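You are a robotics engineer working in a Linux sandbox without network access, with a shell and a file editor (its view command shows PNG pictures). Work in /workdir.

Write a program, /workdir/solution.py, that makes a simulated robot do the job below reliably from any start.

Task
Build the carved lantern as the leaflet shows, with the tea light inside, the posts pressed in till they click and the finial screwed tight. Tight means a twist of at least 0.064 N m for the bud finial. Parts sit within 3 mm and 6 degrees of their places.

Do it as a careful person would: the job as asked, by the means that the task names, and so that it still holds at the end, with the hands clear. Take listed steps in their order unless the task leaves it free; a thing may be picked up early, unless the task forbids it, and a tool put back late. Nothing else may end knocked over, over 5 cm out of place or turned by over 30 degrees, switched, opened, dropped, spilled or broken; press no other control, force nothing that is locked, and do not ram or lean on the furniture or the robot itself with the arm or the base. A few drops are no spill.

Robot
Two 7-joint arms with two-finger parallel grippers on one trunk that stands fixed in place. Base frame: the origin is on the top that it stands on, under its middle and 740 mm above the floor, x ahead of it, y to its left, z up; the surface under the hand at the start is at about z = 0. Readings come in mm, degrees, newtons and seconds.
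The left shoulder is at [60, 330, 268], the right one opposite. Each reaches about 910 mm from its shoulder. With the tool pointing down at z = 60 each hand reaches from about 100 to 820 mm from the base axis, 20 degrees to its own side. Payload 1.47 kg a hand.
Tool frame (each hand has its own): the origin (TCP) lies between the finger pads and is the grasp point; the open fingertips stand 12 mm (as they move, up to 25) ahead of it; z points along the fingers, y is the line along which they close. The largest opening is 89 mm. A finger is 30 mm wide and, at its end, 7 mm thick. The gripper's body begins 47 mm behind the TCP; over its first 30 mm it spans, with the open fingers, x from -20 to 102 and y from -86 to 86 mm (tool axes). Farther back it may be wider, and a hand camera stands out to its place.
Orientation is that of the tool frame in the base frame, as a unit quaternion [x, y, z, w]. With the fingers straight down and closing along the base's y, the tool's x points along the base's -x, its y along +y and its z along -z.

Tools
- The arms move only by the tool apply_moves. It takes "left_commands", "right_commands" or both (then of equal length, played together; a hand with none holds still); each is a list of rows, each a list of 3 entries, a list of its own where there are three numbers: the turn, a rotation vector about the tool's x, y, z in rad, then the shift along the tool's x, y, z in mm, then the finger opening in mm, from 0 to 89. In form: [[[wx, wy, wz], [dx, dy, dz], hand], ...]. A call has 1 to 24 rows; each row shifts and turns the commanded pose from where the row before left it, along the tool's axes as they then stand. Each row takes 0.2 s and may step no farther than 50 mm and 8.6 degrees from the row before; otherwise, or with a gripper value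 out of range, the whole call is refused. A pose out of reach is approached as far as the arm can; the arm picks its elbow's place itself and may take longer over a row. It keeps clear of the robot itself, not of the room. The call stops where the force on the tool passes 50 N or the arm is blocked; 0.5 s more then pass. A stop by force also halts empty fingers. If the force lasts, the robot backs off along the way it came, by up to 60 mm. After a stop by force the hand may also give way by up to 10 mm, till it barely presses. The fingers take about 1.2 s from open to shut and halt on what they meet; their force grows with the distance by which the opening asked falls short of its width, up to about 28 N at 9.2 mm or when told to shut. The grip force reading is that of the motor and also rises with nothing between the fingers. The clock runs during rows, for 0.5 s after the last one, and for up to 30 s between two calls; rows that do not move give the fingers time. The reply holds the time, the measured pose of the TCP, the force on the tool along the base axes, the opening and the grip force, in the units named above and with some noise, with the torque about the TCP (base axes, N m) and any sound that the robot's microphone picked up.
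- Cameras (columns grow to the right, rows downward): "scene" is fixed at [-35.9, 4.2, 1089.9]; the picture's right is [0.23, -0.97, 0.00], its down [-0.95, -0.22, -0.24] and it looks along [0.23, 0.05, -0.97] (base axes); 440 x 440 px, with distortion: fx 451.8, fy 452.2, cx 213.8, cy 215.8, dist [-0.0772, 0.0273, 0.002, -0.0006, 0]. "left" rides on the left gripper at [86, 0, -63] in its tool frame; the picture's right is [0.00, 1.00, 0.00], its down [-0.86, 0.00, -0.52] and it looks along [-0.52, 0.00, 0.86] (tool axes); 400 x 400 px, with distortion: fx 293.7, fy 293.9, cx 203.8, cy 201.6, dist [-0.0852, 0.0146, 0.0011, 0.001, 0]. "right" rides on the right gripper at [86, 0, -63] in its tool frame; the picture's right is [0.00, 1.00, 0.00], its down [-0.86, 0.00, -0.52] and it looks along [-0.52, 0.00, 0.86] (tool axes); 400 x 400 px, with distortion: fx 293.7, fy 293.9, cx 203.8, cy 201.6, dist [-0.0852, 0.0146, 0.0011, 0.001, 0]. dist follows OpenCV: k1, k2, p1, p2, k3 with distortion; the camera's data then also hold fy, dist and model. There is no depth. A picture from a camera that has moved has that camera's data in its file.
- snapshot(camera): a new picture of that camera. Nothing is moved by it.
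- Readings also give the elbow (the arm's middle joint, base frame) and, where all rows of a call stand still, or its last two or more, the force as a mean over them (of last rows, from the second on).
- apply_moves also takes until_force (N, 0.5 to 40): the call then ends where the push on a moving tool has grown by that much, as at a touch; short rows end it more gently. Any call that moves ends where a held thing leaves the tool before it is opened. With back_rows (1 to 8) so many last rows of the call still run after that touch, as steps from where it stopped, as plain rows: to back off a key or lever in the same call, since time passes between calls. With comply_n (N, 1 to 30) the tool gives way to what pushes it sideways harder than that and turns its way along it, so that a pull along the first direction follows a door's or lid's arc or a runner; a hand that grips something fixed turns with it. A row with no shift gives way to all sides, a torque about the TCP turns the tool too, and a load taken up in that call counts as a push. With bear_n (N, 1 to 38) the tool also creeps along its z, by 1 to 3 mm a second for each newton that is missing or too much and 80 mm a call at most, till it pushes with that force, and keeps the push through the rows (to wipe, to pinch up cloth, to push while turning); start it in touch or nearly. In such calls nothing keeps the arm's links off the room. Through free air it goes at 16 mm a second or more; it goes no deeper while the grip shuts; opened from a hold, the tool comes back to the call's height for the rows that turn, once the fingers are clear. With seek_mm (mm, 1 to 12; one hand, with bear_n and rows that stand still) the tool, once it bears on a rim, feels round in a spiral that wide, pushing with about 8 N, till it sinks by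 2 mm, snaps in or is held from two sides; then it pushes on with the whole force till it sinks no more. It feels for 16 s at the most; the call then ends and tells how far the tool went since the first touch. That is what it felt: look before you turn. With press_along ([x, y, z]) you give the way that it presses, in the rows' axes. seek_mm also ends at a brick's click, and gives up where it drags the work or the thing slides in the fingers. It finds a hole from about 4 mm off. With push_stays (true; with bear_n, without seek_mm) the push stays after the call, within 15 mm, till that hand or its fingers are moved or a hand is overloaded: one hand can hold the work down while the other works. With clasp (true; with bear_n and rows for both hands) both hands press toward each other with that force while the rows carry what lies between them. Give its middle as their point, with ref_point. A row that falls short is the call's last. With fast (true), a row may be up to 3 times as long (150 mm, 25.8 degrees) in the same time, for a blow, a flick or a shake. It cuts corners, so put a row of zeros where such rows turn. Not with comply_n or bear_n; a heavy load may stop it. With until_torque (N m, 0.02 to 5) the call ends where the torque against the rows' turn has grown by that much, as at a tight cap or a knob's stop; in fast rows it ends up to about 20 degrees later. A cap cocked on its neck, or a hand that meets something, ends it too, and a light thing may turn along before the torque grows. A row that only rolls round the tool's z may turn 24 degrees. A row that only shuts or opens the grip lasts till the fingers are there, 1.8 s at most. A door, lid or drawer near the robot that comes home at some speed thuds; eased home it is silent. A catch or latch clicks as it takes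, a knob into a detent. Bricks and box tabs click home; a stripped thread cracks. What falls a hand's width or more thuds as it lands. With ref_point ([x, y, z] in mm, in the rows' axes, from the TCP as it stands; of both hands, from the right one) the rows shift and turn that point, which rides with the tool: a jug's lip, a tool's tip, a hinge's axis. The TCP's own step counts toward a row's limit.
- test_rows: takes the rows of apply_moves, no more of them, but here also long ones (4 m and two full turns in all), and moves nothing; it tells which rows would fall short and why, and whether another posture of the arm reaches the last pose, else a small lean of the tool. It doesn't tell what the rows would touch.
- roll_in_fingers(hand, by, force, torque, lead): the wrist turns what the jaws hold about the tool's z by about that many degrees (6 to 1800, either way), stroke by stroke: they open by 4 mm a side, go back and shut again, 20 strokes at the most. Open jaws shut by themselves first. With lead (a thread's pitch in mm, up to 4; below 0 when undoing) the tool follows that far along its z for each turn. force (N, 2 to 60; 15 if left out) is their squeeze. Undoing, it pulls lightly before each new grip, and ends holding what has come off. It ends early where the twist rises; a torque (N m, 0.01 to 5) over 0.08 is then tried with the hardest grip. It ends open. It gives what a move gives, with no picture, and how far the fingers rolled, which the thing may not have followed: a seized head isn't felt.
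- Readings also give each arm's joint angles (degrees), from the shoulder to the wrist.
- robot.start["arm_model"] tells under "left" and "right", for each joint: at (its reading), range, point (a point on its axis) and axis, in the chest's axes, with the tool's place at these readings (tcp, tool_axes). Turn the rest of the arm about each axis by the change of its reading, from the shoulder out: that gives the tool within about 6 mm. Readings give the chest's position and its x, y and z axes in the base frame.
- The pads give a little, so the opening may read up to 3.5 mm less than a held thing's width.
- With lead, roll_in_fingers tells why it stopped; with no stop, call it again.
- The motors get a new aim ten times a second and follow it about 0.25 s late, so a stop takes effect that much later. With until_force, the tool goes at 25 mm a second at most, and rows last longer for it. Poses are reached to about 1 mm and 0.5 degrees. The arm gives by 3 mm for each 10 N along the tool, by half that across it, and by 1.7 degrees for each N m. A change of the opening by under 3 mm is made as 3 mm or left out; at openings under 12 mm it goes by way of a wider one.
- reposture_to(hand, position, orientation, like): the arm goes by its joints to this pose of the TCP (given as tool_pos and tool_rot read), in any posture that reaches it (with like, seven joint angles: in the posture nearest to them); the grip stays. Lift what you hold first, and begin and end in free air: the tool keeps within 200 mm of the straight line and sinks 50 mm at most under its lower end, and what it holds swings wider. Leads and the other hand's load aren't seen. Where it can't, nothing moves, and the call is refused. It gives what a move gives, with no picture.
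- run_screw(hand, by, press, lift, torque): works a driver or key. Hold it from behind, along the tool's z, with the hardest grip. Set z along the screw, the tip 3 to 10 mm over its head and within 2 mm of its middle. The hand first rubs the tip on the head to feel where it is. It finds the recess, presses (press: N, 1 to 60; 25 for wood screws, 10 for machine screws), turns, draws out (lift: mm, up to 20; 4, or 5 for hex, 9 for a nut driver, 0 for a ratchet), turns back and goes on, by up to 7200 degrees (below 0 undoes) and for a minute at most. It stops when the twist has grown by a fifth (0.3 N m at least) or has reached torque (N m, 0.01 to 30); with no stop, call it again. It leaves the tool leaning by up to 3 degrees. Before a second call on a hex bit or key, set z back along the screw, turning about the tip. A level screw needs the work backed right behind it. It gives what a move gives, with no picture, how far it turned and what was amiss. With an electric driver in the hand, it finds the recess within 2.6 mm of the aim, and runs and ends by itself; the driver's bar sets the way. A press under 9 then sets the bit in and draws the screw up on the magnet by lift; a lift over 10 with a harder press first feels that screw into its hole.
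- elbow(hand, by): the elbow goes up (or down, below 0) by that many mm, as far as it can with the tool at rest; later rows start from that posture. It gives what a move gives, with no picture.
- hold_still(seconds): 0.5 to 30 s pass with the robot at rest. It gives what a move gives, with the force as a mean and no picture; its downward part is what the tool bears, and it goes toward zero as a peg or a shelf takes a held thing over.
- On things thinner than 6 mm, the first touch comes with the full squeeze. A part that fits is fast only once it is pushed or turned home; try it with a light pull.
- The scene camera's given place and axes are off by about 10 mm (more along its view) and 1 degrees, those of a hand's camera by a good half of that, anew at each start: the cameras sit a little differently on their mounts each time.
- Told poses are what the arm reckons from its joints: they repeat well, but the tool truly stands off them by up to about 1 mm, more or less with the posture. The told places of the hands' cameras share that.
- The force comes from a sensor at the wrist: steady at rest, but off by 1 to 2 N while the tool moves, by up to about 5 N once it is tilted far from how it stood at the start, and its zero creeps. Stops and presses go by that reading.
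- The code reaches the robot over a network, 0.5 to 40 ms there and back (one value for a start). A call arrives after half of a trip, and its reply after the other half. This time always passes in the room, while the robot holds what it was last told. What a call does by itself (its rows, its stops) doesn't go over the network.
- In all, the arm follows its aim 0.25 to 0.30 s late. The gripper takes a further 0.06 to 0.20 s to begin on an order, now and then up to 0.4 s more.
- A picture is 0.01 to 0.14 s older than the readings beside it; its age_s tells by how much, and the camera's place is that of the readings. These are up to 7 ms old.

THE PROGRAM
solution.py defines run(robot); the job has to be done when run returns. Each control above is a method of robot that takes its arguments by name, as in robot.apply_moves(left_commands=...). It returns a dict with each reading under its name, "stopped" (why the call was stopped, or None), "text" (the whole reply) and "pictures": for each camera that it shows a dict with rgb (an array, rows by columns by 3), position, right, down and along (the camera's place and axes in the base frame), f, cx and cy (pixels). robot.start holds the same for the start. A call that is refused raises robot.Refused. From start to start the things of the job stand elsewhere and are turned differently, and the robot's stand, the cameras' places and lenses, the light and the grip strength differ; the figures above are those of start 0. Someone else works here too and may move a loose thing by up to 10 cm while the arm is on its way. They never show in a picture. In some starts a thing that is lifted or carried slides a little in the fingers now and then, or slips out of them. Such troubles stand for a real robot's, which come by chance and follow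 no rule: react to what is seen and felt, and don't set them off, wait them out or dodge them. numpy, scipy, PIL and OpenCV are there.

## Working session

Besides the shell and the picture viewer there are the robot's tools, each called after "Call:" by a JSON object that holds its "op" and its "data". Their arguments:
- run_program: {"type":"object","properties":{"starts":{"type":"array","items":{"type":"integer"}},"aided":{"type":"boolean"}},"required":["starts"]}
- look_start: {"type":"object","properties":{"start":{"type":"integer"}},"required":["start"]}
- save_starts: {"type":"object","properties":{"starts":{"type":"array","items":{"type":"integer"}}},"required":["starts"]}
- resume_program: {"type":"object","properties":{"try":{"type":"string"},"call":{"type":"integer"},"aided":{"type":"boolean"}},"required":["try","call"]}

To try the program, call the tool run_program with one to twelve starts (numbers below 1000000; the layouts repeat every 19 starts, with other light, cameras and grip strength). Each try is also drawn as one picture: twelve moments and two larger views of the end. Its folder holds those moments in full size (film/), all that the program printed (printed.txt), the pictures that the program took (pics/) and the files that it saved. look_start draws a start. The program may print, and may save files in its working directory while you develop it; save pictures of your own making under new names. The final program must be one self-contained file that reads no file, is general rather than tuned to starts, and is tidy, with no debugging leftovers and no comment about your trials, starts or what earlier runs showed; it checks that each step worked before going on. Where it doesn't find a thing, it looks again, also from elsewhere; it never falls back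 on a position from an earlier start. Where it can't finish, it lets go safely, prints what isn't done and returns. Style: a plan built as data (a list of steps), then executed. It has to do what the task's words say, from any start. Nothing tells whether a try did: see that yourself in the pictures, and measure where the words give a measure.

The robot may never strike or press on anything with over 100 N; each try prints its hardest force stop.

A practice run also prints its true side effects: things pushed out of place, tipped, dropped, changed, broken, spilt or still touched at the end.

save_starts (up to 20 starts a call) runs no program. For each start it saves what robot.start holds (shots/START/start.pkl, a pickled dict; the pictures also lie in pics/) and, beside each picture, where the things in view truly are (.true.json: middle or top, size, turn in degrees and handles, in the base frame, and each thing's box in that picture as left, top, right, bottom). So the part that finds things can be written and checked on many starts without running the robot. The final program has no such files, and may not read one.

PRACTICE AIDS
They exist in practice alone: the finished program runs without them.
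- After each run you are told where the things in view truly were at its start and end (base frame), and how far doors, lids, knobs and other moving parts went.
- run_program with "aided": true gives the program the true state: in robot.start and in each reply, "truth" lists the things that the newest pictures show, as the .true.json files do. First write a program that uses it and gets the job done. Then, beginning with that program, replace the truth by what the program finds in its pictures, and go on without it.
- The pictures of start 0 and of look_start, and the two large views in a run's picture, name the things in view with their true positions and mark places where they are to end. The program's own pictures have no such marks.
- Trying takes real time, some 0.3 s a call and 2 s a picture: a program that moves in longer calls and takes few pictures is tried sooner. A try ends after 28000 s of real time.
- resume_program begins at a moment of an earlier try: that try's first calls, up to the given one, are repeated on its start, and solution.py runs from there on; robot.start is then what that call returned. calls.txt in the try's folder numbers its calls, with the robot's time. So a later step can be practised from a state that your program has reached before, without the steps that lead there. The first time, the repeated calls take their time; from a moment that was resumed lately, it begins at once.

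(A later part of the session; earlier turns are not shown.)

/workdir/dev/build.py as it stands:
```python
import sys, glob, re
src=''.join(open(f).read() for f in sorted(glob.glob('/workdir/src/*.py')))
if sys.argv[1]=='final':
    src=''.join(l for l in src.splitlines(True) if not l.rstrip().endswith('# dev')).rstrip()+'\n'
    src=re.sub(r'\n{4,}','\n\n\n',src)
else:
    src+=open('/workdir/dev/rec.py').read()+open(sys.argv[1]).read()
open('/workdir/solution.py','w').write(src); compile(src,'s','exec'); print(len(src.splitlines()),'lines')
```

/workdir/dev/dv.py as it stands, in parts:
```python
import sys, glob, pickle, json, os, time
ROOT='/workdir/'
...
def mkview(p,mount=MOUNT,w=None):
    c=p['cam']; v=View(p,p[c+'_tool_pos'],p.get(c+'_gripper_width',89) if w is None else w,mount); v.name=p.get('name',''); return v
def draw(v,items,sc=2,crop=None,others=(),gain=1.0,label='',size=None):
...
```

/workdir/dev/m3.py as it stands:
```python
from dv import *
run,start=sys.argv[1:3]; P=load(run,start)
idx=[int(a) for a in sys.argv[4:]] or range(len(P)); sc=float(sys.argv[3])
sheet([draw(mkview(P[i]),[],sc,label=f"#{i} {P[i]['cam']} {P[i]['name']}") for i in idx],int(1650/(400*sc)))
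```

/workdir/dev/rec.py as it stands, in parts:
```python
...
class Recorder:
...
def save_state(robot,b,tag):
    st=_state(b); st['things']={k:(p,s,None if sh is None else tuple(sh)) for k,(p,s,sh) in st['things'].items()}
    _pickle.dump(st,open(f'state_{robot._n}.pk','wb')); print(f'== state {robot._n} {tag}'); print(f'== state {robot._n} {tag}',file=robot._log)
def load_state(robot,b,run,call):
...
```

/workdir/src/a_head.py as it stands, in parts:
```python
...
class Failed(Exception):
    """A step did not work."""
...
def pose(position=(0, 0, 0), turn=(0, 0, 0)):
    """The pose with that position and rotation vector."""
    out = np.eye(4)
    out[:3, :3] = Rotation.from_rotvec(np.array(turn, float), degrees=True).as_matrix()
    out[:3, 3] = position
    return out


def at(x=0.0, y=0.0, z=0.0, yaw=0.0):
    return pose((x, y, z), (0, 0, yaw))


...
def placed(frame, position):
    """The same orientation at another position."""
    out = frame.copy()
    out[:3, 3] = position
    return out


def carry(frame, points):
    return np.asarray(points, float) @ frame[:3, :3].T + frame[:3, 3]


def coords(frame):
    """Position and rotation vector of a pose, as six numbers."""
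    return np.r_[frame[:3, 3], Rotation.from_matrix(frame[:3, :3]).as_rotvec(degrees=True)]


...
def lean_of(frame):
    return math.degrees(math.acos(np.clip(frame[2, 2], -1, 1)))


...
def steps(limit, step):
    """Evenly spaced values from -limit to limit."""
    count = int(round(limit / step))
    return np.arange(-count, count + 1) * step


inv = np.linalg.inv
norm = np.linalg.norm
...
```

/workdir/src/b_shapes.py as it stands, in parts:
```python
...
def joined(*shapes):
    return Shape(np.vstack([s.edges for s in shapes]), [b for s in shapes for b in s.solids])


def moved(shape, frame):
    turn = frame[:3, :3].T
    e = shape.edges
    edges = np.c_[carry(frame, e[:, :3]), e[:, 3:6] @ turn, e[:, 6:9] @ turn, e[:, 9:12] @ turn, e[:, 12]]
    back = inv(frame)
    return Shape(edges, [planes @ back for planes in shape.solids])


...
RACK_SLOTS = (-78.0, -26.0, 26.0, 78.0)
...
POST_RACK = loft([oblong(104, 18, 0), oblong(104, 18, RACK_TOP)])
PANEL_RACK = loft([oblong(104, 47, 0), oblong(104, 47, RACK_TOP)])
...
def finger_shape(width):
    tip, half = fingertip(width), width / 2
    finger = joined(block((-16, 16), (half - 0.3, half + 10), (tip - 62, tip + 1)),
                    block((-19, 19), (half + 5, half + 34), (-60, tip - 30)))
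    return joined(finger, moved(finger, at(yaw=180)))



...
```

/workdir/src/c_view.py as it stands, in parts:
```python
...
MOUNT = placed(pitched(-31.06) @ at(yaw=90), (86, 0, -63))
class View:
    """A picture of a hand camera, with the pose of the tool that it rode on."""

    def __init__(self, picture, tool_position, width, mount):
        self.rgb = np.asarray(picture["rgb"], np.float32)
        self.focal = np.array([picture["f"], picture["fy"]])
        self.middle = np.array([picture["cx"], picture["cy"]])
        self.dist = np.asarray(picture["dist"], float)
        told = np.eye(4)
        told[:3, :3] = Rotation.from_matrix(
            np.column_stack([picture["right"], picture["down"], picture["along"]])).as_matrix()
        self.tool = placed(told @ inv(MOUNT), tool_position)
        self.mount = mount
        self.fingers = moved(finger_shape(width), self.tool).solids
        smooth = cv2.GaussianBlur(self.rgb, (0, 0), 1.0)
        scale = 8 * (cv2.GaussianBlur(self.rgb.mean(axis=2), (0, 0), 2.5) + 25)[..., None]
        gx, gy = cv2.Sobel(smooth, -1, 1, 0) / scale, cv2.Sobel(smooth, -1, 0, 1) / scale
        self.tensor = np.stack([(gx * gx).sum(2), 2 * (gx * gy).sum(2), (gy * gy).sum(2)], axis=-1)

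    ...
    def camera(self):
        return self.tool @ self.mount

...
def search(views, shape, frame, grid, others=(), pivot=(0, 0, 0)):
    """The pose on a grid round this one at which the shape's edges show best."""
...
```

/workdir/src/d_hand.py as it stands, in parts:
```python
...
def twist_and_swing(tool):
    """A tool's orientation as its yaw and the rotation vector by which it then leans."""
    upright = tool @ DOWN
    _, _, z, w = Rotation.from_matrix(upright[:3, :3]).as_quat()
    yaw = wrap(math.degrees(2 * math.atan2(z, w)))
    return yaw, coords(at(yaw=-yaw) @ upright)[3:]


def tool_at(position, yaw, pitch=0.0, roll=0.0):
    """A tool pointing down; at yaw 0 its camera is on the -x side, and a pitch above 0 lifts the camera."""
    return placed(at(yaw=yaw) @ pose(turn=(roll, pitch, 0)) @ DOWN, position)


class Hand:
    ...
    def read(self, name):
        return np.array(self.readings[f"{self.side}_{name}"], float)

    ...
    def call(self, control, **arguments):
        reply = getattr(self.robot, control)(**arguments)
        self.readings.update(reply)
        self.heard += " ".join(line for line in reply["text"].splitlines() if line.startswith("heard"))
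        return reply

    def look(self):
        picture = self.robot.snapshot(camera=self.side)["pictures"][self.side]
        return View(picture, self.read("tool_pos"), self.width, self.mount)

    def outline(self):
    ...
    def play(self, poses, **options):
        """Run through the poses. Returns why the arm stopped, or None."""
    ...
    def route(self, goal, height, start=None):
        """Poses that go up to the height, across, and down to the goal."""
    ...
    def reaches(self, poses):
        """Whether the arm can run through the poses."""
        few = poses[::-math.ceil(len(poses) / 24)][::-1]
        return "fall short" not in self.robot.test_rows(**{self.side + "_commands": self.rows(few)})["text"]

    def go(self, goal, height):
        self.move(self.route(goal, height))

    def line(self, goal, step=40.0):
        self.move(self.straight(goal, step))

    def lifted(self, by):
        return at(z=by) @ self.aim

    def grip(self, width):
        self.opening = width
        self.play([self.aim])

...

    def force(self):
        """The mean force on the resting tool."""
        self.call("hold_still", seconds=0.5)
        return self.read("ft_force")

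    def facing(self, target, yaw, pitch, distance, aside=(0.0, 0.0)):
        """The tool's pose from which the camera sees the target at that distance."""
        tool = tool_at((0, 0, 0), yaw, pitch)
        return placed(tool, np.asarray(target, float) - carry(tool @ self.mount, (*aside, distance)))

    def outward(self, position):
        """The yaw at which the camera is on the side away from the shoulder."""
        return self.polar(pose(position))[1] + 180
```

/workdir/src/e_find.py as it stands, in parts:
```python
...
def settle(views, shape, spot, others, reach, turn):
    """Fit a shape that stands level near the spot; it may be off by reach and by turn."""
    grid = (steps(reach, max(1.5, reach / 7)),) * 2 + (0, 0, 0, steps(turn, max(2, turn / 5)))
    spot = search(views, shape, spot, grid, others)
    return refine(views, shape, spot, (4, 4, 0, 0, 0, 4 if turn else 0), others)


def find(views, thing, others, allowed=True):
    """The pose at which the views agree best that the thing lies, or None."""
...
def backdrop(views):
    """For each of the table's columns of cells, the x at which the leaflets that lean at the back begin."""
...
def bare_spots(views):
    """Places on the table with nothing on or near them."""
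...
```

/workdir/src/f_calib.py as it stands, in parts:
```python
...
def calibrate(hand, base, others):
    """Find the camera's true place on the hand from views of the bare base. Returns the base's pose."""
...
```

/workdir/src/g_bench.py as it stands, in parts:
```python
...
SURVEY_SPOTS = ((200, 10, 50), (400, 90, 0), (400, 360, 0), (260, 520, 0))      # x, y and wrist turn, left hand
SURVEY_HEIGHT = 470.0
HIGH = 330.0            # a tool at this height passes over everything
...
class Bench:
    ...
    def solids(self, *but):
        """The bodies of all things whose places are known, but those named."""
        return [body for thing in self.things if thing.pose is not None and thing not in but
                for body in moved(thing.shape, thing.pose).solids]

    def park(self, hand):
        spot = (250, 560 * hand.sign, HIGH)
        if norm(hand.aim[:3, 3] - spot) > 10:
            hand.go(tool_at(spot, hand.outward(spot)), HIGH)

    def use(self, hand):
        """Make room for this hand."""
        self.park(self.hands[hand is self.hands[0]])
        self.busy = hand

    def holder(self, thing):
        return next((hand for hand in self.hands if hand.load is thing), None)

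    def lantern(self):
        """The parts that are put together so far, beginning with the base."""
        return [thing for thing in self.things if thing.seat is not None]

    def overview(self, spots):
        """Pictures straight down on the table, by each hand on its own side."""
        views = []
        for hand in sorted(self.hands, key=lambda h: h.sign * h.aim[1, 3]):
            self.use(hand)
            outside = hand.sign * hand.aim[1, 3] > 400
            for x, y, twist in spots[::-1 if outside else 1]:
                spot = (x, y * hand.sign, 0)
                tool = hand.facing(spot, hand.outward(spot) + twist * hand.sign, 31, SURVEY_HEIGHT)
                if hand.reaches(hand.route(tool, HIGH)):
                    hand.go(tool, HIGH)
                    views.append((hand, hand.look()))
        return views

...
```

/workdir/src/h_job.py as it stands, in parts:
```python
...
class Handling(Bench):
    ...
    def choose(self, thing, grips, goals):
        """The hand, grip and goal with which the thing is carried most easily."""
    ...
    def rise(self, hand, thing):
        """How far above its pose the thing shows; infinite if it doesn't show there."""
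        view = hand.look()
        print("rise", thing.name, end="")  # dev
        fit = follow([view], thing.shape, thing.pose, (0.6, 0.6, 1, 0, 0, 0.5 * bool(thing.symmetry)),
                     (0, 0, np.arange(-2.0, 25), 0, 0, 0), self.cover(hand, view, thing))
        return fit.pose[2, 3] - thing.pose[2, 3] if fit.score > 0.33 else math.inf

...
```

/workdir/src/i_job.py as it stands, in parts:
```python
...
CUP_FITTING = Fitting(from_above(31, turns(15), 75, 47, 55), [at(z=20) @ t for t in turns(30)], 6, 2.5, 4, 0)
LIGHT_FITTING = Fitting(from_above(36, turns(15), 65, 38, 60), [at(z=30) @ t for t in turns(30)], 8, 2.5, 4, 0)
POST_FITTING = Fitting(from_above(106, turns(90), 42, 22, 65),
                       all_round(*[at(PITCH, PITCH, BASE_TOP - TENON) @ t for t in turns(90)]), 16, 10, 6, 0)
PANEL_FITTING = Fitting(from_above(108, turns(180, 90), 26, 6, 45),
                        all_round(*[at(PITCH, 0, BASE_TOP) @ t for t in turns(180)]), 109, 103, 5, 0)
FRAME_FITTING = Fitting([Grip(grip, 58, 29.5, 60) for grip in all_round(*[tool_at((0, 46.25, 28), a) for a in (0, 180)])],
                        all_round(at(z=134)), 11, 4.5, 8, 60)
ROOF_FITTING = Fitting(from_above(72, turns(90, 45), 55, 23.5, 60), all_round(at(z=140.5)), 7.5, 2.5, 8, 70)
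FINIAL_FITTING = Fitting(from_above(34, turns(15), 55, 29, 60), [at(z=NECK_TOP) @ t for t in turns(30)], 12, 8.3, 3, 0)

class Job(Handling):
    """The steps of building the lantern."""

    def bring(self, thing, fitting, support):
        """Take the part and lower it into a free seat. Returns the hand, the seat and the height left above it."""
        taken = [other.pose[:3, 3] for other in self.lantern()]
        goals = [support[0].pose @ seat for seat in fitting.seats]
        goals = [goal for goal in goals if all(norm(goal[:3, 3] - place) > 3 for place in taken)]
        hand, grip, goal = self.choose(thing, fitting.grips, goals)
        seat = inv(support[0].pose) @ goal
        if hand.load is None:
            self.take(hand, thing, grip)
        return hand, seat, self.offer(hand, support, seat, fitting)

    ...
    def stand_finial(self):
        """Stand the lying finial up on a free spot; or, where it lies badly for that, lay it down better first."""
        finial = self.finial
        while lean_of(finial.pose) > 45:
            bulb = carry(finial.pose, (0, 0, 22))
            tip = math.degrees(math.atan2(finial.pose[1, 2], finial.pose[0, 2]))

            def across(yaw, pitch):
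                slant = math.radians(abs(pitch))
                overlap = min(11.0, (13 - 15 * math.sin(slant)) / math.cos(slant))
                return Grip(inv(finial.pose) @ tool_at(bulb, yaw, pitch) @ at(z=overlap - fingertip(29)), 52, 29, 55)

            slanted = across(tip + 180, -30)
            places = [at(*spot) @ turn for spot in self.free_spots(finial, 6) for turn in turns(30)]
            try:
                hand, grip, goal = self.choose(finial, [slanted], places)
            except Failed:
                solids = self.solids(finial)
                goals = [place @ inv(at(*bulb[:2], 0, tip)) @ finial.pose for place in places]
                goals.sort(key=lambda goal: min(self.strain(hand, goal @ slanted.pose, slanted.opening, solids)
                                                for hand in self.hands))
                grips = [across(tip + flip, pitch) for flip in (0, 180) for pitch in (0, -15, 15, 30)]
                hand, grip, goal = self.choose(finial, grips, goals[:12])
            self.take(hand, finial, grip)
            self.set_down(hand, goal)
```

Call:
{"op": "resume_program", "data": {"try": "015_start26", "call": 352}}

```text
start 26: the program ran to its end; ended at 753 s after 37 calls; force stops 0; side effects: none; picture: runs/017_start26/film.png
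truly, at the start (base frame, mm): lantern base middle [244.0, 18.0, 13.0], turned -91.0 degrees; brass candle cup middle [411.0, 61.0, 9.0], turned 94.0 degrees; battery tea light middle [433.0, -9.0, 19.0], turned 100.0 degrees; pierced panel middle [231.0, -140.0, 57.0], turned -90.0 degrees; pierced panel middle [283.0, -140.0, 57.0], turned -90.0 degrees; pierced panel middle [335.0, -140.0, 57.0], turned -90.0 degrees; pierced panel middle [387.0, -140.0, 57.0], turned -90.0 degrees; top frame middle [272.0, -317.0, 7.0], turned 17.0 degrees; lantern roof middle [277.0, 316.0, 39.0], turned 139.0 degrees; grooved post middle [231.0, 160.0, 74.0], turned -90.0 degrees; grooved post middle [283.0, 160.0, 74.0], turned -90.0 degrees; grooved post middle [335.0, 160.0, 74.0], turned -90.0 degrees; grooved post middle [387.0, 160.0, 74.0], turned -90.0 degrees; bud finial middle [433.0, 254.0, 15.0], turned -38.0 degrees; carved lantern leaflet middle [583.0, 20.0, 133.0], turned -90.0 degrees; round petal middle [419.0, 488.0, 10.0], turned 89.0 degrees
truly, at the end (base frame, mm): lantern base middle [242.0, 18.0, 13.0], turned -90.0 degrees; brass candle cup middle [242.0, 18.0, 29.0], turned 92.0 degrees; battery tea light middle [242.0, 17.0, 49.0], turned -170.0 degrees; pierced panel middle [241.0, 64.0, 79.0], turned 0.0 degrees; pierced panel middle [195.0, 19.0, 79.0], turned -90.0 degrees; pierced panel middle [242.0, -29.0, 79.0], turned -180.0 degrees; top frame middle [241.0, 18.0, 141.0], turned 0.0 degrees; lantern roof middle [241.0, 18.0, 179.0], turned 90.0 degrees; grooved post middle [196.0, 64.0, 78.0], turned 180.0 degrees; grooved post middle [196.0, -28.0, 78.0], turned -180.0 degrees; grooved post middle [288.0, -28.0, 78.0], turned 179.0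 degrees; bud finial middle [241.0, 18.0, 229.0], turned 70.0 degrees; right leg middle [265.0, -688.0, 10.0], turned -90.0 degrees; carved lantern leaflet middle [583.0, 20.0, 133.0], turned -90.0 degrees; crocodile head middle [134.0, -717.0, 12.0], turned -90.0 degrees; upper tail piece middle [-13.0, -660.0, 12.0], turned -85.0 degrees
7 25 | [-2.17  3.08  0.04  0.    0.    0.  ] 0.81 56 SHIFT
sight finial   follow [ 0.25 -0.07 -0.03  0.    0.    0.  ] 0.73 56 | [ 0.31 -0.07 -0.01  0.    0.    0.  ] 0.73 56 
load   follow [ 0.05 -0.08 -0.08 -0.    0.   -0.  ] 0.72 48 | [ 1.17 -0.02 -1.48 -0.    0.   -0.  ] 0.77 50 
sight roof   follow [-1.08  0.21  0.08  0.    0.    0.13] 0.51 102 | [-1.9   0.47  0.02  0.    0.    1.26] 0.88 172 SHIFT
load   follow [ 0.06 -0.01 -0.06 -0.    0.   -0.  ] 0.7 47 | [ 1.06  0.06 -1.3  -0.    0.   -0.  ] 0.72 47 
sight roof   follow [-0.15 -0.22  0.08  0.    0.    0.04] 0.87 138 | [-0.16 -0.24  0.08  0.    0.    0.03] 0.87 138 
offer (0, 0)
  at [-0.12 -0.48  6.65 -0.15 -0.21 -0.4 ]
  at [-0.12 -0.48  6.65 -0.15 -0.21 -0.4 ]
  at [-0.12 -0.48  6.65 -0.15 -0.21 -0.4 ]
  at [-0.12 -0.48  6.65 -0.15 -0.21 -0.4 ]
  at [-0.21 -0.53  6.65 -0.15 -0.21 -0.4 ]
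left 6.646116120285868
== state 370 on stud
[ -0.85   0.15   5.64   0.42   0.46 179.92] ['time: 590.8', 'fingers rolled: 360.0', 'strokes: 3'] None
rise finial   follow [-0.44  0.22 -0.24  0.    0.   -0.  ] 0.31 24 | [-0.64  0.07  6.09  0.    0.   -0.  ] 0.84 65 SHIFT
6.086674525624574
[  -0.58    0.29    4.14   -0.04   -0.6  -179.93] ['time: 621.0', 'fingers rolled: 360.0', 'strokes: 3'] None
rise finial   follow [-0.44 -0.38  1.02  0.    0.   -0.  ] 0.39 30 | [-0.39 -0.13  5.5   0.    0.   -0.  ] 0.82 63 SHIFT
5.497537180943851
[  -0.43   -0.1     4.14    1.05   -0.64 -179.93] ['time: 650.9', 'fingers rolled: 360.0', 'strokes: 3'] None
rise finial   follow [-0.59  0.06  0.2   0.    0.   -0.  ] 0.28 22 | [-0.7  -0.13  4.63  0.    0.   -0.  ] 0.77 60 SHIFT
4.6268436210174
[  -0.51    0.56    3.14   -0.04   -0.6  -179.93] ['time: 680.8', 'fingers rolled: 360.0', 'strokes: 3'] None
rise finial   follow [-0.54 -0.16  0.88  0.    0.   -0.  ] 0.48 37 | [-0.54 -0.1   3.69  0.    0.   -0.  ] 0.78 60 SHIFT
3.6925674229964898
[-0.58 -1.76  2.25 -0.44 -0.7   0.07] ['time: 720.2', 'fingers rolled: 360.0', 'strokes: 4'] None
rise finial   follow [-0.33  0.14  1.02  0.    0.   -0.  ] 0.75 58 | [-0.37 -0.09  1.32  0.    0.   -0.  ] 0.78 60 
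1.014967623542475
[  -0.71   -0.73    0.74    0.     -1.11 -121.63] ['time: 750.6', 'fingers rolled: 308.0', 'strokes: 4', 'stopped: the twist at the wrist rose to the torque asked for'] the twist at the wrist rose to the torque asked for
rise finial   follow [-0.52 -0.65  1.13  0.    0.   -0.  ] 0.82 63 | [-0.64 -0.53  1.29  0.    0.   -0.  ] 0.75 58 
1.126598518476385
== state 389 turned
```

```bash
cd /workdir && tail -28 runs/017_start26/log.txt | cut -c1-330; cd dev && python3 m3.py 17 26 1.0 2 3 4 5 6 7 8 9 10
```

```text
364 t566.0 apply l [241.2  19.5 257.9] y136.1 [-0.19  0.17] F[-0.5, -0.4, -0.2] T[0.04, -0.09, -0.02] w28.5 g28.1 J7 13.1 el558  
365 snap left # 3
366 t566.9 apply l [240.1  19.4 255.5] y136.1 [-0.19  0.17] F[-0.2, -0.2, -0.2] T[0.01, -0.05, -0.02] w28.5 g28.3 J7 13.3 el558  
367 t569.6 apply l [240.4  18.9 246.5] y135.5 [-0.34  0.23] F[-0.7, -0.2, 0.7] T[0.04, -0.08, -0.01] w28.5 g27.5 J7 12.8 el559 {'until_force': 3} ['TOUCH']
368 t570.6 apply l [240.4  18.8 246.5] y135.5 [-0.34  0.23] F[-0.6, -0.6, 0.5] T[0.06, -0.11, 0.0] w28.5 g27.4 J7 12.8 el559 {'until_force': 3} ['TOUCH']
369 snap left # 4
370 t571.3 apply l [240.4  18.8 246.5] y135.5 [-0.34  0.23] F[-0.6, -0.2, 0.4] T[0.02, -0.09, 0.0] w28.5 g27.6 J7 12.8 el559  
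== state 370 on stud
371 t590.8 roll_ l [240.9  17.8 245.5] y-44.2 [-0.28 -0.24] F[-0.3, 0.0, -0.1] T[-0.01, -0.04, -0.01] w42.2 g0.0 J7 -161.7 el559 {'by': 360, 'lead': 1.5, 'torque': 0.1} ['fingers rolled: 360.0', 'strokes: 3']
372 t592.0 apply l [240.9  17.8 245.4] y-44.2 [-0.28 -0.24] F[-0.3, 0.1, -0.1] T[-0.03, -0.04, -0.01] w39.1 g0.1 J7 -161.7 el559  
373 snap left # 5
374 t621.0 roll_ l [240.8  18.  244. ] y-44.0 [-0.02 -0.26] F[-0.4, -0.2, 0.0] T[-0.01, -0.07, -0.02] w42.2 g0.0 J7 -162.8 el559 {'by': 360, 'lead': 1.5, 'torque': 0.1} ['fingers rolled: 360.0', 'strokes: 3']
375 t622.3 apply l [240.8  18.1 245.1] y-44.0 [-0.02 -0.26] F[-0.4, 0.0, -0.3] T[-0.03, -0.08, -0.03] w39.1 g0.0 J7 -162.8 el559  
376 snap left # 6
377 t650.9 roll_ l [241.   17.6 244. ] y-44.0 [ 0.66 -0.1 ] F[-0.5, -0.1, 0.1] T[-0.02, -0.08, -0.01] w42.2 g0.1 J7 -163.2 el560 {'by': 360, 'lead': 1.5, 'torque': 0.1} ['fingers rolled: 360.0', 'strokes: 3']
378 t652.2 apply l [241.   17.6 244. ] y-44.0 [ 0.66 -0.1 ] F[-0.4, 0.0, 0.1] T[-0.03, -0.06, -0.01] w39.1 g0.0 J7 -163.2 el560  
379 snap left # 7
380 t680.8 roll_ l [240.6  18.2 243. ] y-44.0 [-0.02 -0.26] F[-0.3, -0.5, 0.1] T[0.06, -0.04, -0.01] w42.2 g0.0 J7 -163.9 el559 {'by': 360, 'lead': 1.5, 'torque': 0.1} ['fingers rolled: 360.0', 'strokes: 3']
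381 t682.1 apply l [240.6  18.2 243. ] y-44.0 [-0.02 -0.26] F[-0.5, -0.3, 0.1] T[0.02, -0.08, -0.01] w39.1 g0.0 J7 -163.9 el559  
382 snap left # 8
383 t720.2 roll_ l [241.   17.7 242.1] y136.0 [-0.9   0.38] F[-0.5, -0.2, 0.0] T[-0.01, -0.09, -0.02] w42.2 g0.0 J7 6.4 el554 {'by': 360, 'lead': 1.5, 'torque': 0.1} ['fingers rolled: 360.0', 'strokes: 4']
384 t721.5 apply l [241.   17.8 242.1] y136.0 [-0.9   0.38] F[-0.4, -0.1, 0.1] T[-0.01, -0.08, -0.01] w39.1 g0.1 J7 6.4 el554  
385 snap left # 9
386 t750.6 roll_ l [241.4  18.1 240.6] y14.3 [-0.33 -0.77] F[-0.5, -0.5, 0.0] T[0.04, -0.08, 0.0] w42.2 g0.1 J7 -108.4 el559 {'by': 360, 'lead': 1.5, 'torque': 0.1} ['fingers rolled: 308.0', 'strokes: 4', 'stopped: the twist at the wrist rose to the torque asked for']
387 t751.9 apply l [241.4  18.1 240.5] y14.3 [-0.33 -0.77] F[-0.5, -0.5, 0.1] T[0.04, -0.08, 0.0] w39.1 g0.0 J7 -108.4 el559  
388 snap left # 10
389 t752.7 apply l [241.4  18.1 240.5] y14.3 [-0.33 -0.77] F[-0.6, -0.5, -0.1] T[0.04, -0.1, -0.01] w39.1 g0.1 J7 -108.4 el559  
== state 389 turned
```

View /workdir/out/a.png

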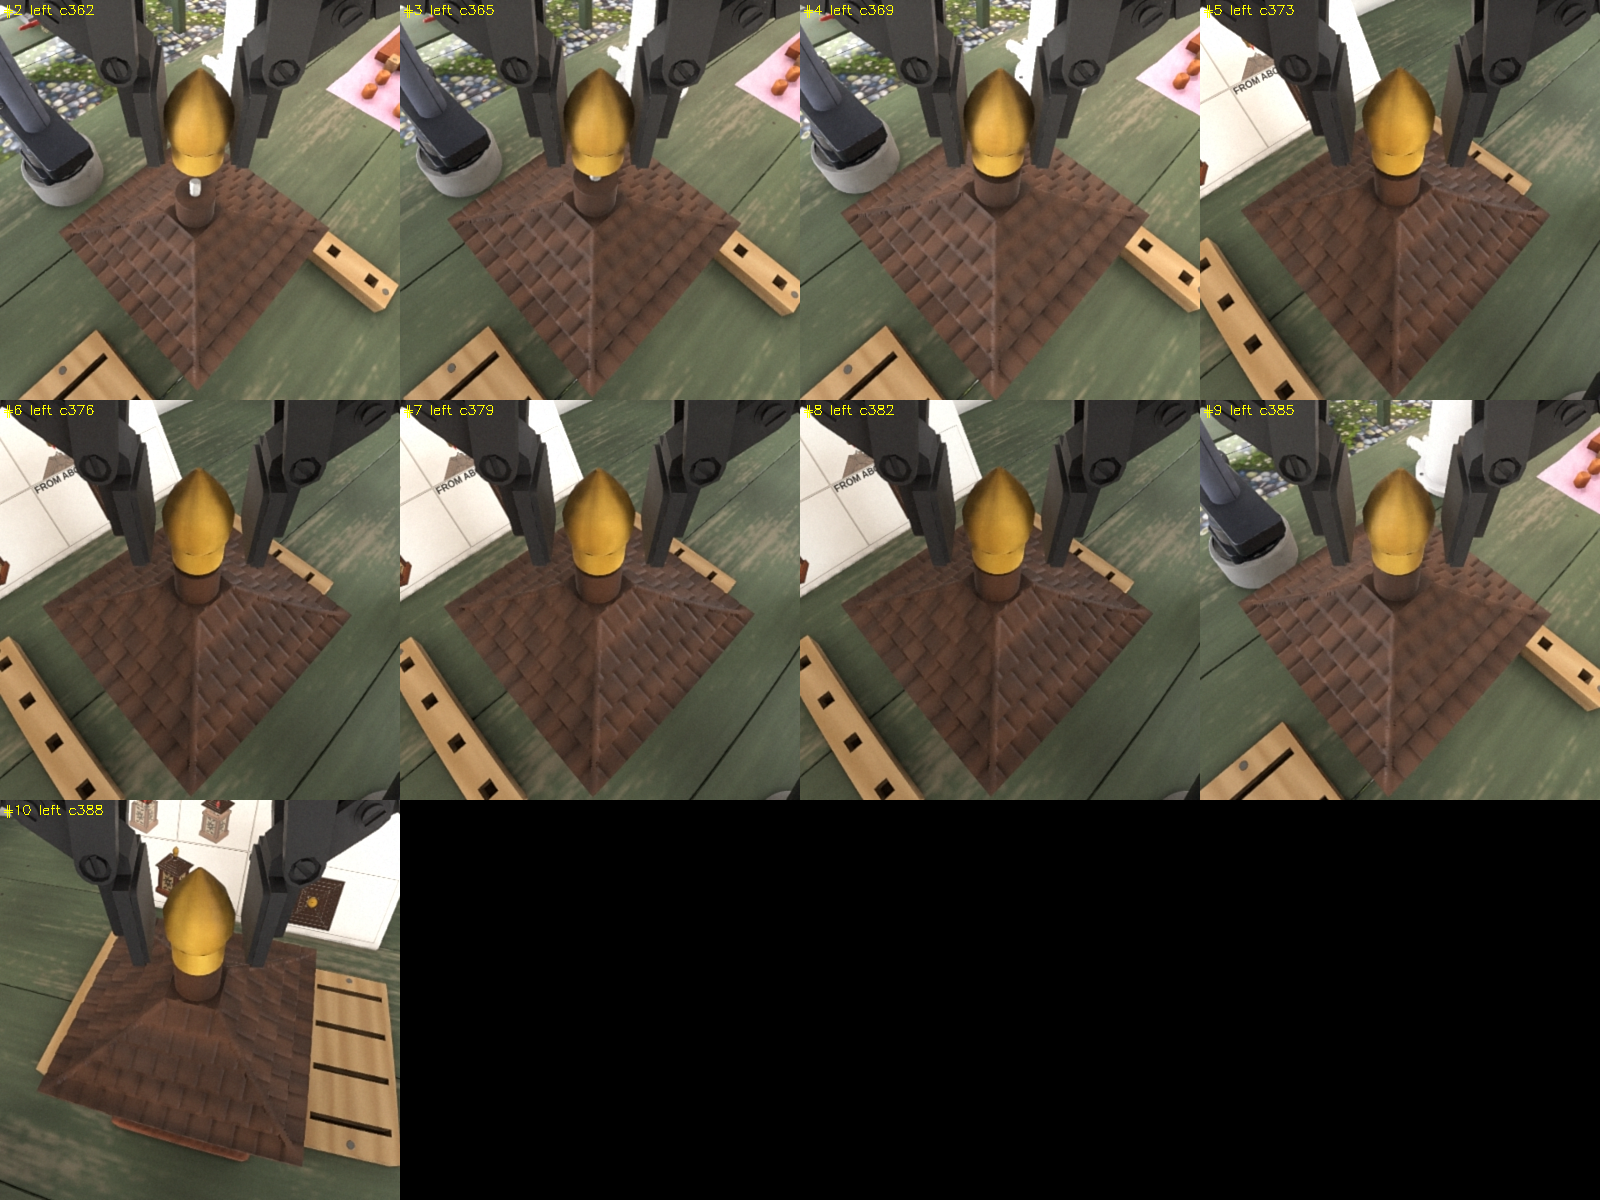

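View /workdir/runs/017_start26/film.png

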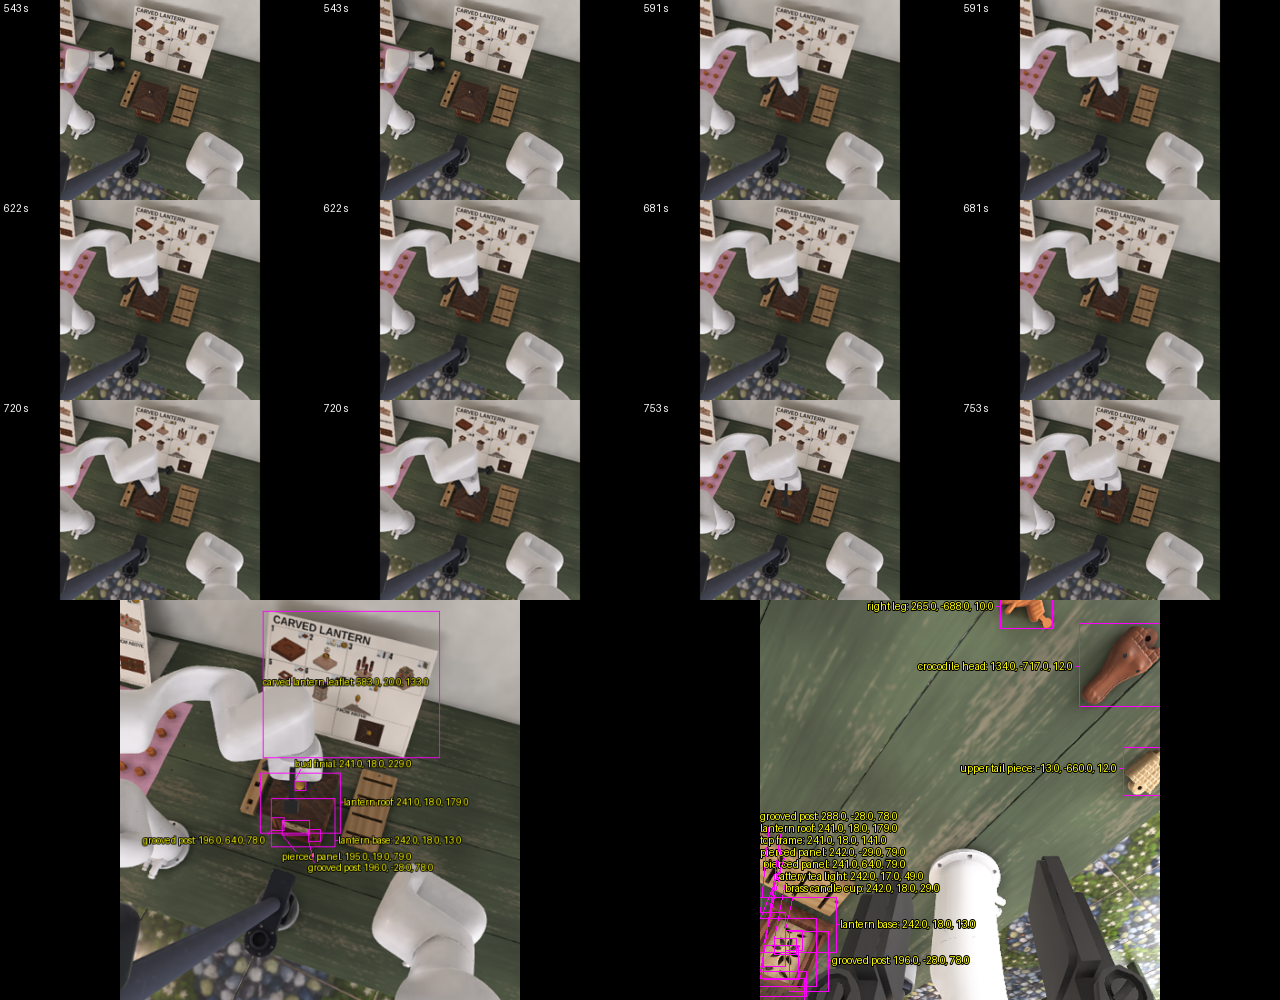

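```bash
cd /workdir
cat > dev/x6.py <<'EOF'
def run(robot):
    robot=Recorder(robot); b=Job(robot); L,R=b.hands; robot.hands={'left':L,'right':R}
    load_state(robot,b,'017_start26',389); h=L
    def T():
        h.call('hold_still',seconds=1.5); return h.read('ft_torque')[2]
    print('open',[T() for _ in range(4)])
    h.grip(0); print('shut',[T() for _ in range(3)],h.width)
    y0=twist_and_swing(h.tool)[0]
    for k in range(16):
        h.play([h.aim@at(yaw=1 if k<6 else 4)]); print(k,round(twist_and_swing(h.tool)[0]-y0,1),h.read('ft_torque')[2],T(),h.heard)
    h.grip(45); print('open',T())
EOF
python3 dev/build.py dev/x6.py
```

```text
1259 lines
```

Call:
{"op": "resume_program", "data": {"try": "017_start26", "call": 389}}

```text
start 26: the program ran to its end; ended at 816 s after 42 calls; force stops 0; side effects: none; picture: runs/018_start26/film.png
truly, at the start (base frame, mm): lantern base middle [244.0, 18.0, 13.0], turned -91.0 degrees; brass candle cup middle [411.0, 61.0, 9.0], turned 94.0 degrees; battery tea light middle [433.0, -9.0, 19.0], turned 100.0 degrees; pierced panel middle [231.0, -140.0, 57.0], turned -90.0 degrees; pierced panel middle [283.0, -140.0, 57.0], turned -90.0 degrees; pierced panel middle [335.0, -140.0, 57.0], turned -90.0 degrees; pierced panel middle [387.0, -140.0, 57.0], turned -90.0 degrees; top frame middle [272.0, -317.0, 7.0], turned 17.0 degrees; lantern roof middle [277.0, 316.0, 39.0], turned 139.0 degrees; grooved post middle [231.0, 160.0, 74.0], turned -90.0 degrees; grooved post middle [283.0, 160.0, 74.0], turned -90.0 degrees; grooved post middle [335.0, 160.0, 74.0], turned -90.0 degrees; grooved post middle [387.0, 160.0, 74.0], turned -90.0 degrees; bud finial middle [433.0, 254.0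, 15.0], turned -38.0 degrees; carved lantern leaflet middle [583.0, 20.0, 133.0], turned -90.0 degrees; round petal middle [419.0, 488.0, 10.0], turned 89.0 degrees
truly, at the end (base frame, mm): lantern base middle [241.0, 18.0, 13.0], turned -93.0 degrees; battery tea light middle [242.0, 17.0, 49.0], turned -172.0 degrees; pierced panel middle [243.0, 64.0, 79.0], turned -3.0 degrees; pierced panel middle [195.0, 21.0, 79.0], turned -93.0 degrees; pierced panel middle [240.0, -29.0, 79.0], turned 177.0 degrees; top frame middle [241.0, 18.0, 141.0], turned -4.0 degrees; lantern roof middle [241.0, 18.0, 179.0], turned 85.0 degrees; grooved post middle [198.0, 66.0, 78.0], turned 177.0 degrees; grooved post middle [193.0, -26.0, 78.0], turned 177.0 degrees; grooved post middle [285.0, -31.0, 78.0], turned 176.0 degrees; grooved post middle [290.0, 61.0, 78.0], turned -93.0 degrees; bud finial middle [241.0, 18.0, 229.0], turned 65.0 degrees; right leg middle [265.0, -688.0, 10.0], turned -90.0 degrees; carved lantern leaflet middle [583.0, 20.0, 133.0], turned -90.0 degrees; crocodile head middle [134.0, -717.0, 12.0], turned -90.0 degrees; upper tail piece middle [-13.0, -660.0, 12.0], turned -85.0 degrees
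open [np.float64(0.0), np.float64(-0.01), np.float64(0.0), np.float64(-0.01)]
shut [np.float64(-0.01), np.float64(-0.01), np.float64(-0.01)] 28.9
0 -0.7 0.0 -0.01 
1 -1.6 0.06 0.04 
2 -2.4 0.1 0.08 
3 -3.5 0.21 0.15 
4 -4.4 0.27 0.23 
5 -5.5 0.2 0.18 
6 -9.5 0.28 0.22 
7 -13.4 0.33 0.27 
8 -17.1 0.36 0.31 
9 -21.4 0.3 0.25 
10 -25.5 0.23 0.2 
11 -29.3 0.26 0.23 
12 -33.0 0.37 0.32 
13 -37.1 0.35 0.28 
14 -41.1 0.29 0.25 
15 -45.5 0.23 0.19 
open -0.01
```

```bash
cd /workdir
python3 - <<'EOF'
p='/workdir/src/g_bench.py'; s=open(p).read()
a=s.index("    def overview(self, spots):")
s=s[:a]+'''    def look_down(self, hand, spot, twist=0.0):
        """A picture straight down on a spot of the table, in a list that is empty if the hand can't get there."""
        tool = hand.facing((*spot, 0), hand.outward((*spot, 0)) + twist * hand.sign, 31, SURVEY_HEIGHT)
        self.use(hand)
        if not hand.reaches(hand.route(tool, HIGH + 100 * bool(hand.load))):
            return []
        hand.go(tool, HIGH + 100 * bool(hand.load))
        return [hand.look()]

    def overview(self, spots):
        """Pictures of the whole table, by each hand on its own side."""
        views = []
        for hand in sorted(self.hands, key=lambda h: h is not self.busy):
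            for x, y, twist in spots[::-1 if hand.sign * hand.aim[1, 3] > 400 else 1]:
                views += self.look_down(hand, (x, y * hand.sign), twist)
        return views

    def lookouts(self, spot=None):
        """Sets of pictures in which to look for something: first above the spot, then all over the table."""
        if spot is not None:
            hand = min(self.hands, key=lambda h: abs(norm(h.shoulder - spot) - 330) + 1000 * bool(h.load))
            yield self.look_down(hand, spot, -50) + self.look_down(hand, spot, 50)
        for spots in SURVEY_SPOTS, OTHER_SPOTS:
            yield self.overview(spots)

    def locate(self, thing, spot=None):
        """Find a loose thing anew, beginning at the spot."""
        thing.pose = None
        for views in self.lookouts(spot):
            thing.pose = find(views, thing, self.solids())
            if thing.pose is not None:
                return
        raise Failed(f"the {thing.name} is nowhere to be seen")

    def locate_lantern(self):
        """Find the lantern anew, near where it stood."""
        parts = self.lantern()
        shape = joined(*[moved(part.shape, part.seat) for part in parts])
        for views in self.lookouts(self.base.pose[:2, 3]):
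            views = sorted(views, key=lambda view: norm(view.eye - self.base.pose[:3, 3]))[:2]
            others = self.solids(*parts)
            spot = search(views[:1], shape, self.base.pose, (steps(114, 3), steps(114, 3), 0, 0, 0, steps(45, 3)), others)
            fit = settle(views, shape, spot, others, 4, 4)
            print("lantern", coords(fit.pose), fit.score, fit.count)  # dev
            if fit.score > 0.5:
                for part in parts:
                    part.pose = fit.pose @ part.seat
                return
        raise Failed("the lantern is nowhere to be seen")

    def survey(self):
        """Find the base, calibrate both cameras on it, and find all the parts."""
        views = []
        for more in self.lookouts():
            views += more
            for thing in self.things[:5]:
                thing.pose = find(views, thing, ())
            if all(thing.pose is not None for thing in self.things[:5]):
                break
        for thing in self.base, self.post_rack, self.panel_rack:
            if thing.pose is None:
                raise Failed(f"the {thing.name} is nowhere to be seen")
        for hand in sorted(self.hands, key=lambda h: h is not self.busy):
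            self.use(hand)
            self.base.pose = calibrate(hand, self.base.pose, self.solids(self.base))
        self.leaflets, self.spots = backdrop(views), bare_spots(views)
        for thing in self.things[1:8]:
            found = find(views, thing, self.solids(thing))
            thing.pose = thing.pose if found is None else found
        for rack, shape, parts, z in ((self.post_rack, POST_RACK, self.posts, 6),
                                      (self.panel_rack, PANEL_RACK, self.panels, 4)):
            rack.pose = settle(views, rack.shape, rack.pose, self.solids(rack), 3, 2).pose
            rack.shape = shape
            for part, slot in zip(parts, RACK_SLOTS):
                part.pose, part.rack = rack.pose @ at(slot, 0, z), rack
'''
s=s.replace("SURVEY_HEIGHT = 470.0","OTHER_SPOTS = ((300, 0, -40), (480, 220, 40), (230, 210, -40), (480, 480, -40), (130, 560, 0))\nSURVEY_HEIGHT = 470.0")
open(p,'w').write(s)

p='/workdir/src/c_view.py'; s=open(p).read()
s=s.replace("def __init__(self, picture, tool_position, width, mount):","def __init__(self, picture, hand):")
s=s.replace('''        self.tool = placed(told @ inv(MOUNT), tool_position)
        self.mount = mount
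        self.fingers = moved(finger_shape(width), self.tool).solids
''','''        self.hand = hand
        self.tool = placed(told @ inv(MOUNT), hand.tool[:3, 3])
        self.fingers = moved(finger_shape(hand.width), self.tool).solids
''')
s=s.replace("return self.tool @ self.mount","return self.tool @ self.hand.mount")
open(p,'w').write(s)
p='/workdir/src/d_hand.py'; s=open(p).read()
s=s.replace('''        picture = self.robot.snapshot(camera=self.side)["pictures"][self.side]
        return View(picture, self.read("tool_pos"), self.width, self.mount)
''','''        return View(self.robot.snapshot(camera=self.side)["pictures"][self.side], self)
''')
s=s.replace('''    def force(self):
        """The mean force on the resting tool."""
        self.call("hold_still", seconds=0.5)
        return self.read("ft_force")
''','''    def twist(self):
        """The torque on the resting tool about the vertical."""
        self.call("hold_still", seconds=1.0)
        return self.read("ft_torque")[2]
''')
open(p,'w').write(s)
p='/workdir/dev/dv.py'; s=open(p).read()
s=s.replace("v=View(p,p[c+'_tool_pos'],p.get(c+'_gripper_width',89) if w is None else w,mount)","v=View(p,types.SimpleNamespace(tool=pose(p[c+'_tool_pos']),width=p.get(c+'_gripper_width',89) if w is None else w,mount=mount))").replace("import sys,","import types, sys,")
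open(p,'w').write(s)
EOF
cat >> src/i_job.py <<'EOF'

    def screw_on(self):
        """Put the finial on the roof's stud and turn it down until the twist rises."""
        finial = self.finial
        if finial.seat is None:
            self.stand_finial()
            hand, seat, left = self.bring(finial, FINIAL_FITTING, [self.roof])
            if left > FINIAL_FITTING.inside:
                raise Failed("the finial is not on the stud")
            finial.pose, hand.load = self.roof.pose @ seat, None
            finial.seat = inv(self.base.pose) @ finial.pose
        hand = self.busy
        for _ in range(6):
            stopped = hand.call("roll_in_fingers", hand=hand.side, by=1080, lead=THREAD_PITCH, torque=TWIST)["stopped"]
            hand.aim, hand.opening = hand.tool, 44
            left = self.rise(hand, finial)
            print("rolled", stopped, left)  # dev
            if left == math.inf:
                raise Failed("the finial has come off the stud")
            hand.line(tool_at(carry(finial.pose, (0, 0, 34 + left)), twist_and_swing(hand.aim)[0]))
            if stopped and left < 2.2:
                return
        raise Failed("the finial does not screw down")

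    def tighten(self):
        """Twist the finial a degree at a time until the wrist shows that it is tight."""
        hand = self.busy
        for _ in range(8):
            hand.line(tool_at(hand.aim[:3, 3], hand.outward(hand.aim[:3, 3])), 20)
            zero = hand.twist()
            hand.grip(0)
            twist = 0.0
            for _ in range(30):
                hand.play([hand.aim @ at(yaw=1.0)])
                twist = hand.twist() - zero
                if twist >= TWIST:
                    break
            print("twist", twist)  # dev
            hand.grip(44)
            if twist >= TWIST:
                hand.line(hand.lifted(45), 15)
                return
        raise Failed("the finial does not get tight")

    # ------------------------------------------------------------ setbacks

    def recover(self, trouble):
        """Find out how things stand after a step has failed."""
        for hand in self.hands:
            thing = hand.load
            if thing and hand.width < hand.hold.width - 4:
                hand.load = None
                hand.look()  # dev
                self.locate(thing, hand.tool[:2, 3])
        if isinstance(trouble, Moved):
            if trouble.thing.seat is not None:
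                self.locate_lantern()
            elif trouble.thing.rack is None and trouble.thing not in (self.post_rack, self.panel_rack):
                self.locate(trouble.thing, trouble.thing.pose[:2, 3])

    def withdraw(self):
        """Put down what the hands hold and take them out of the way."""
        for hand in sorted(self.hands, key=lambda h: h is not self.busy):
            self.park(hand)


# ---------------------------------------------------------------- the plan

Step = namedtuple("Step", "text action arguments")
ATTEMPTS = 4


def make_plan(job):
    plan = [Step("look over the table", job.survey, ()),
            Step("put the cup in the base", job.fit, (job.cup, CUP_FITTING)),
            Step("put the tea light in the cup", job.fit, (job.light, LIGHT_FITTING)),
            Step("stand the finial up, out of the lantern's way", job.stand_finial, ())]
    for post in job.posts:
        plan += [Step(f"put {post.name} in the base", job.fit, (post, POST_FITTING)),
                 Step(f"press {post.name} till it clicks", job.click, (post,))]
    plan += [Step(f"slide {panel.name} into the grooves", job.fit, (panel, PANEL_FITTING)) for panel in job.panels]
    return plan + [Step("put the top frame on the posts", job.fit, (job.frame, FRAME_FITTING)),
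                   Step("put the roof on the frame", job.fit, (job.roof, ROOF_FITTING)),
                   Step("screw the finial on", job.screw_on, ()),
                   Step("twist the finial tight", job.tighten, ())]


def carry_out(job, step):
    for attempt in range(1, ATTEMPTS + 1):
        try:
            return step.action(*step.arguments)
        except Failed as trouble:
            if attempt == ATTEMPTS:
                raise
            print(f"Trying again to {step.text}: {trouble}.")
            job.recover(trouble)


def run(robot):
    job = Job(robot)
    plan = make_plan(job)
    for number, step in enumerate(plan):
        try:
            carry_out(job, step)
        except (Failed, robot.Refused) as trouble:
            print(f"Stopped: {trouble}. Not done: {'; '.join(left.text for left in plan[number:])}.")
            break
    else:
        print("The lantern is built.")
    job.withdraw()
EOF
python3 - <<'EOF'
p='/workdir/src/i_job.py'; s=open(p).read()
s=s.replace('''

class Job(Handling):''','''THREAD_PITCH = 1.0
TWIST = 0.1             # N m; a margin over the 0.064 N m that count as tight


class Job(Handling):''')
s=s.replace('''        hand, grip, goal = self.choose(thing, fitting.grips, goals)
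''','''        if thing.pose is None and not self.holder(thing):
            self.locate(thing)
        hand, grip, goal = self.choose(thing, fitting.grips, goals)
''')
s=s.replace('''        while lean_of(finial.pose) > 45:''','''        if finial.pose is None and not self.holder(finial):
            self.locate(finial)
        while finial.pose is not None and lean_of(finial.pose) > 45:''')
open(p,'w').write(s)
EOF
cat > dev/full.py <<'EOF'
import sys as _sys, time as _time, traceback as _tb
RESUME=None
#RESUME
def run(robot):
    robot=Recorder(robot); job=Job(robot); L,R=job.hands; robot.hands={'left':L,'right':R}
    plan=make_plan(job); first=0; out=_sys.stdout; _sys.stdout=robot._log; t0=_time.time()
    def say(*a): print(*a,file=out); print(*a)
    if RESUME: load_state(robot,job,*RESUME[:2]); first=RESUME[2]
    rec=job.recover
    def recover(trouble):
        say(f'! c{robot._n} {robot.tag}: {trouble}'); rec(trouble)
    job.recover=recover
    try:
        for n,step in list(enumerate(plan))[first:]:
            robot.tag=f's{n} '+step.text[:22]; print('=====',n,step.text)
            carry_out(job,step)
            job.busy.play([job.busy.aim]); save_state(robot,job,f'next {n+1}')
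        say('BUILT',robot._n,'calls',round(_time.time()-t0),'s')
    except (Failed,robot.Refused) as e: say(f'STOPPED c{robot._n} {robot.tag}: {e}')
    except Exception: say(_tb.format_exc()[-900:])
    try: job.withdraw()
    finally: _sys.stdout=out; robot._log.flush()
EOF
sed -i "s/; print(f'== state {robot._n} {tag}'); print/; print/" dev/rec.py && python3 dev/build.py dev/full.py
```

```text
1429 lines
```

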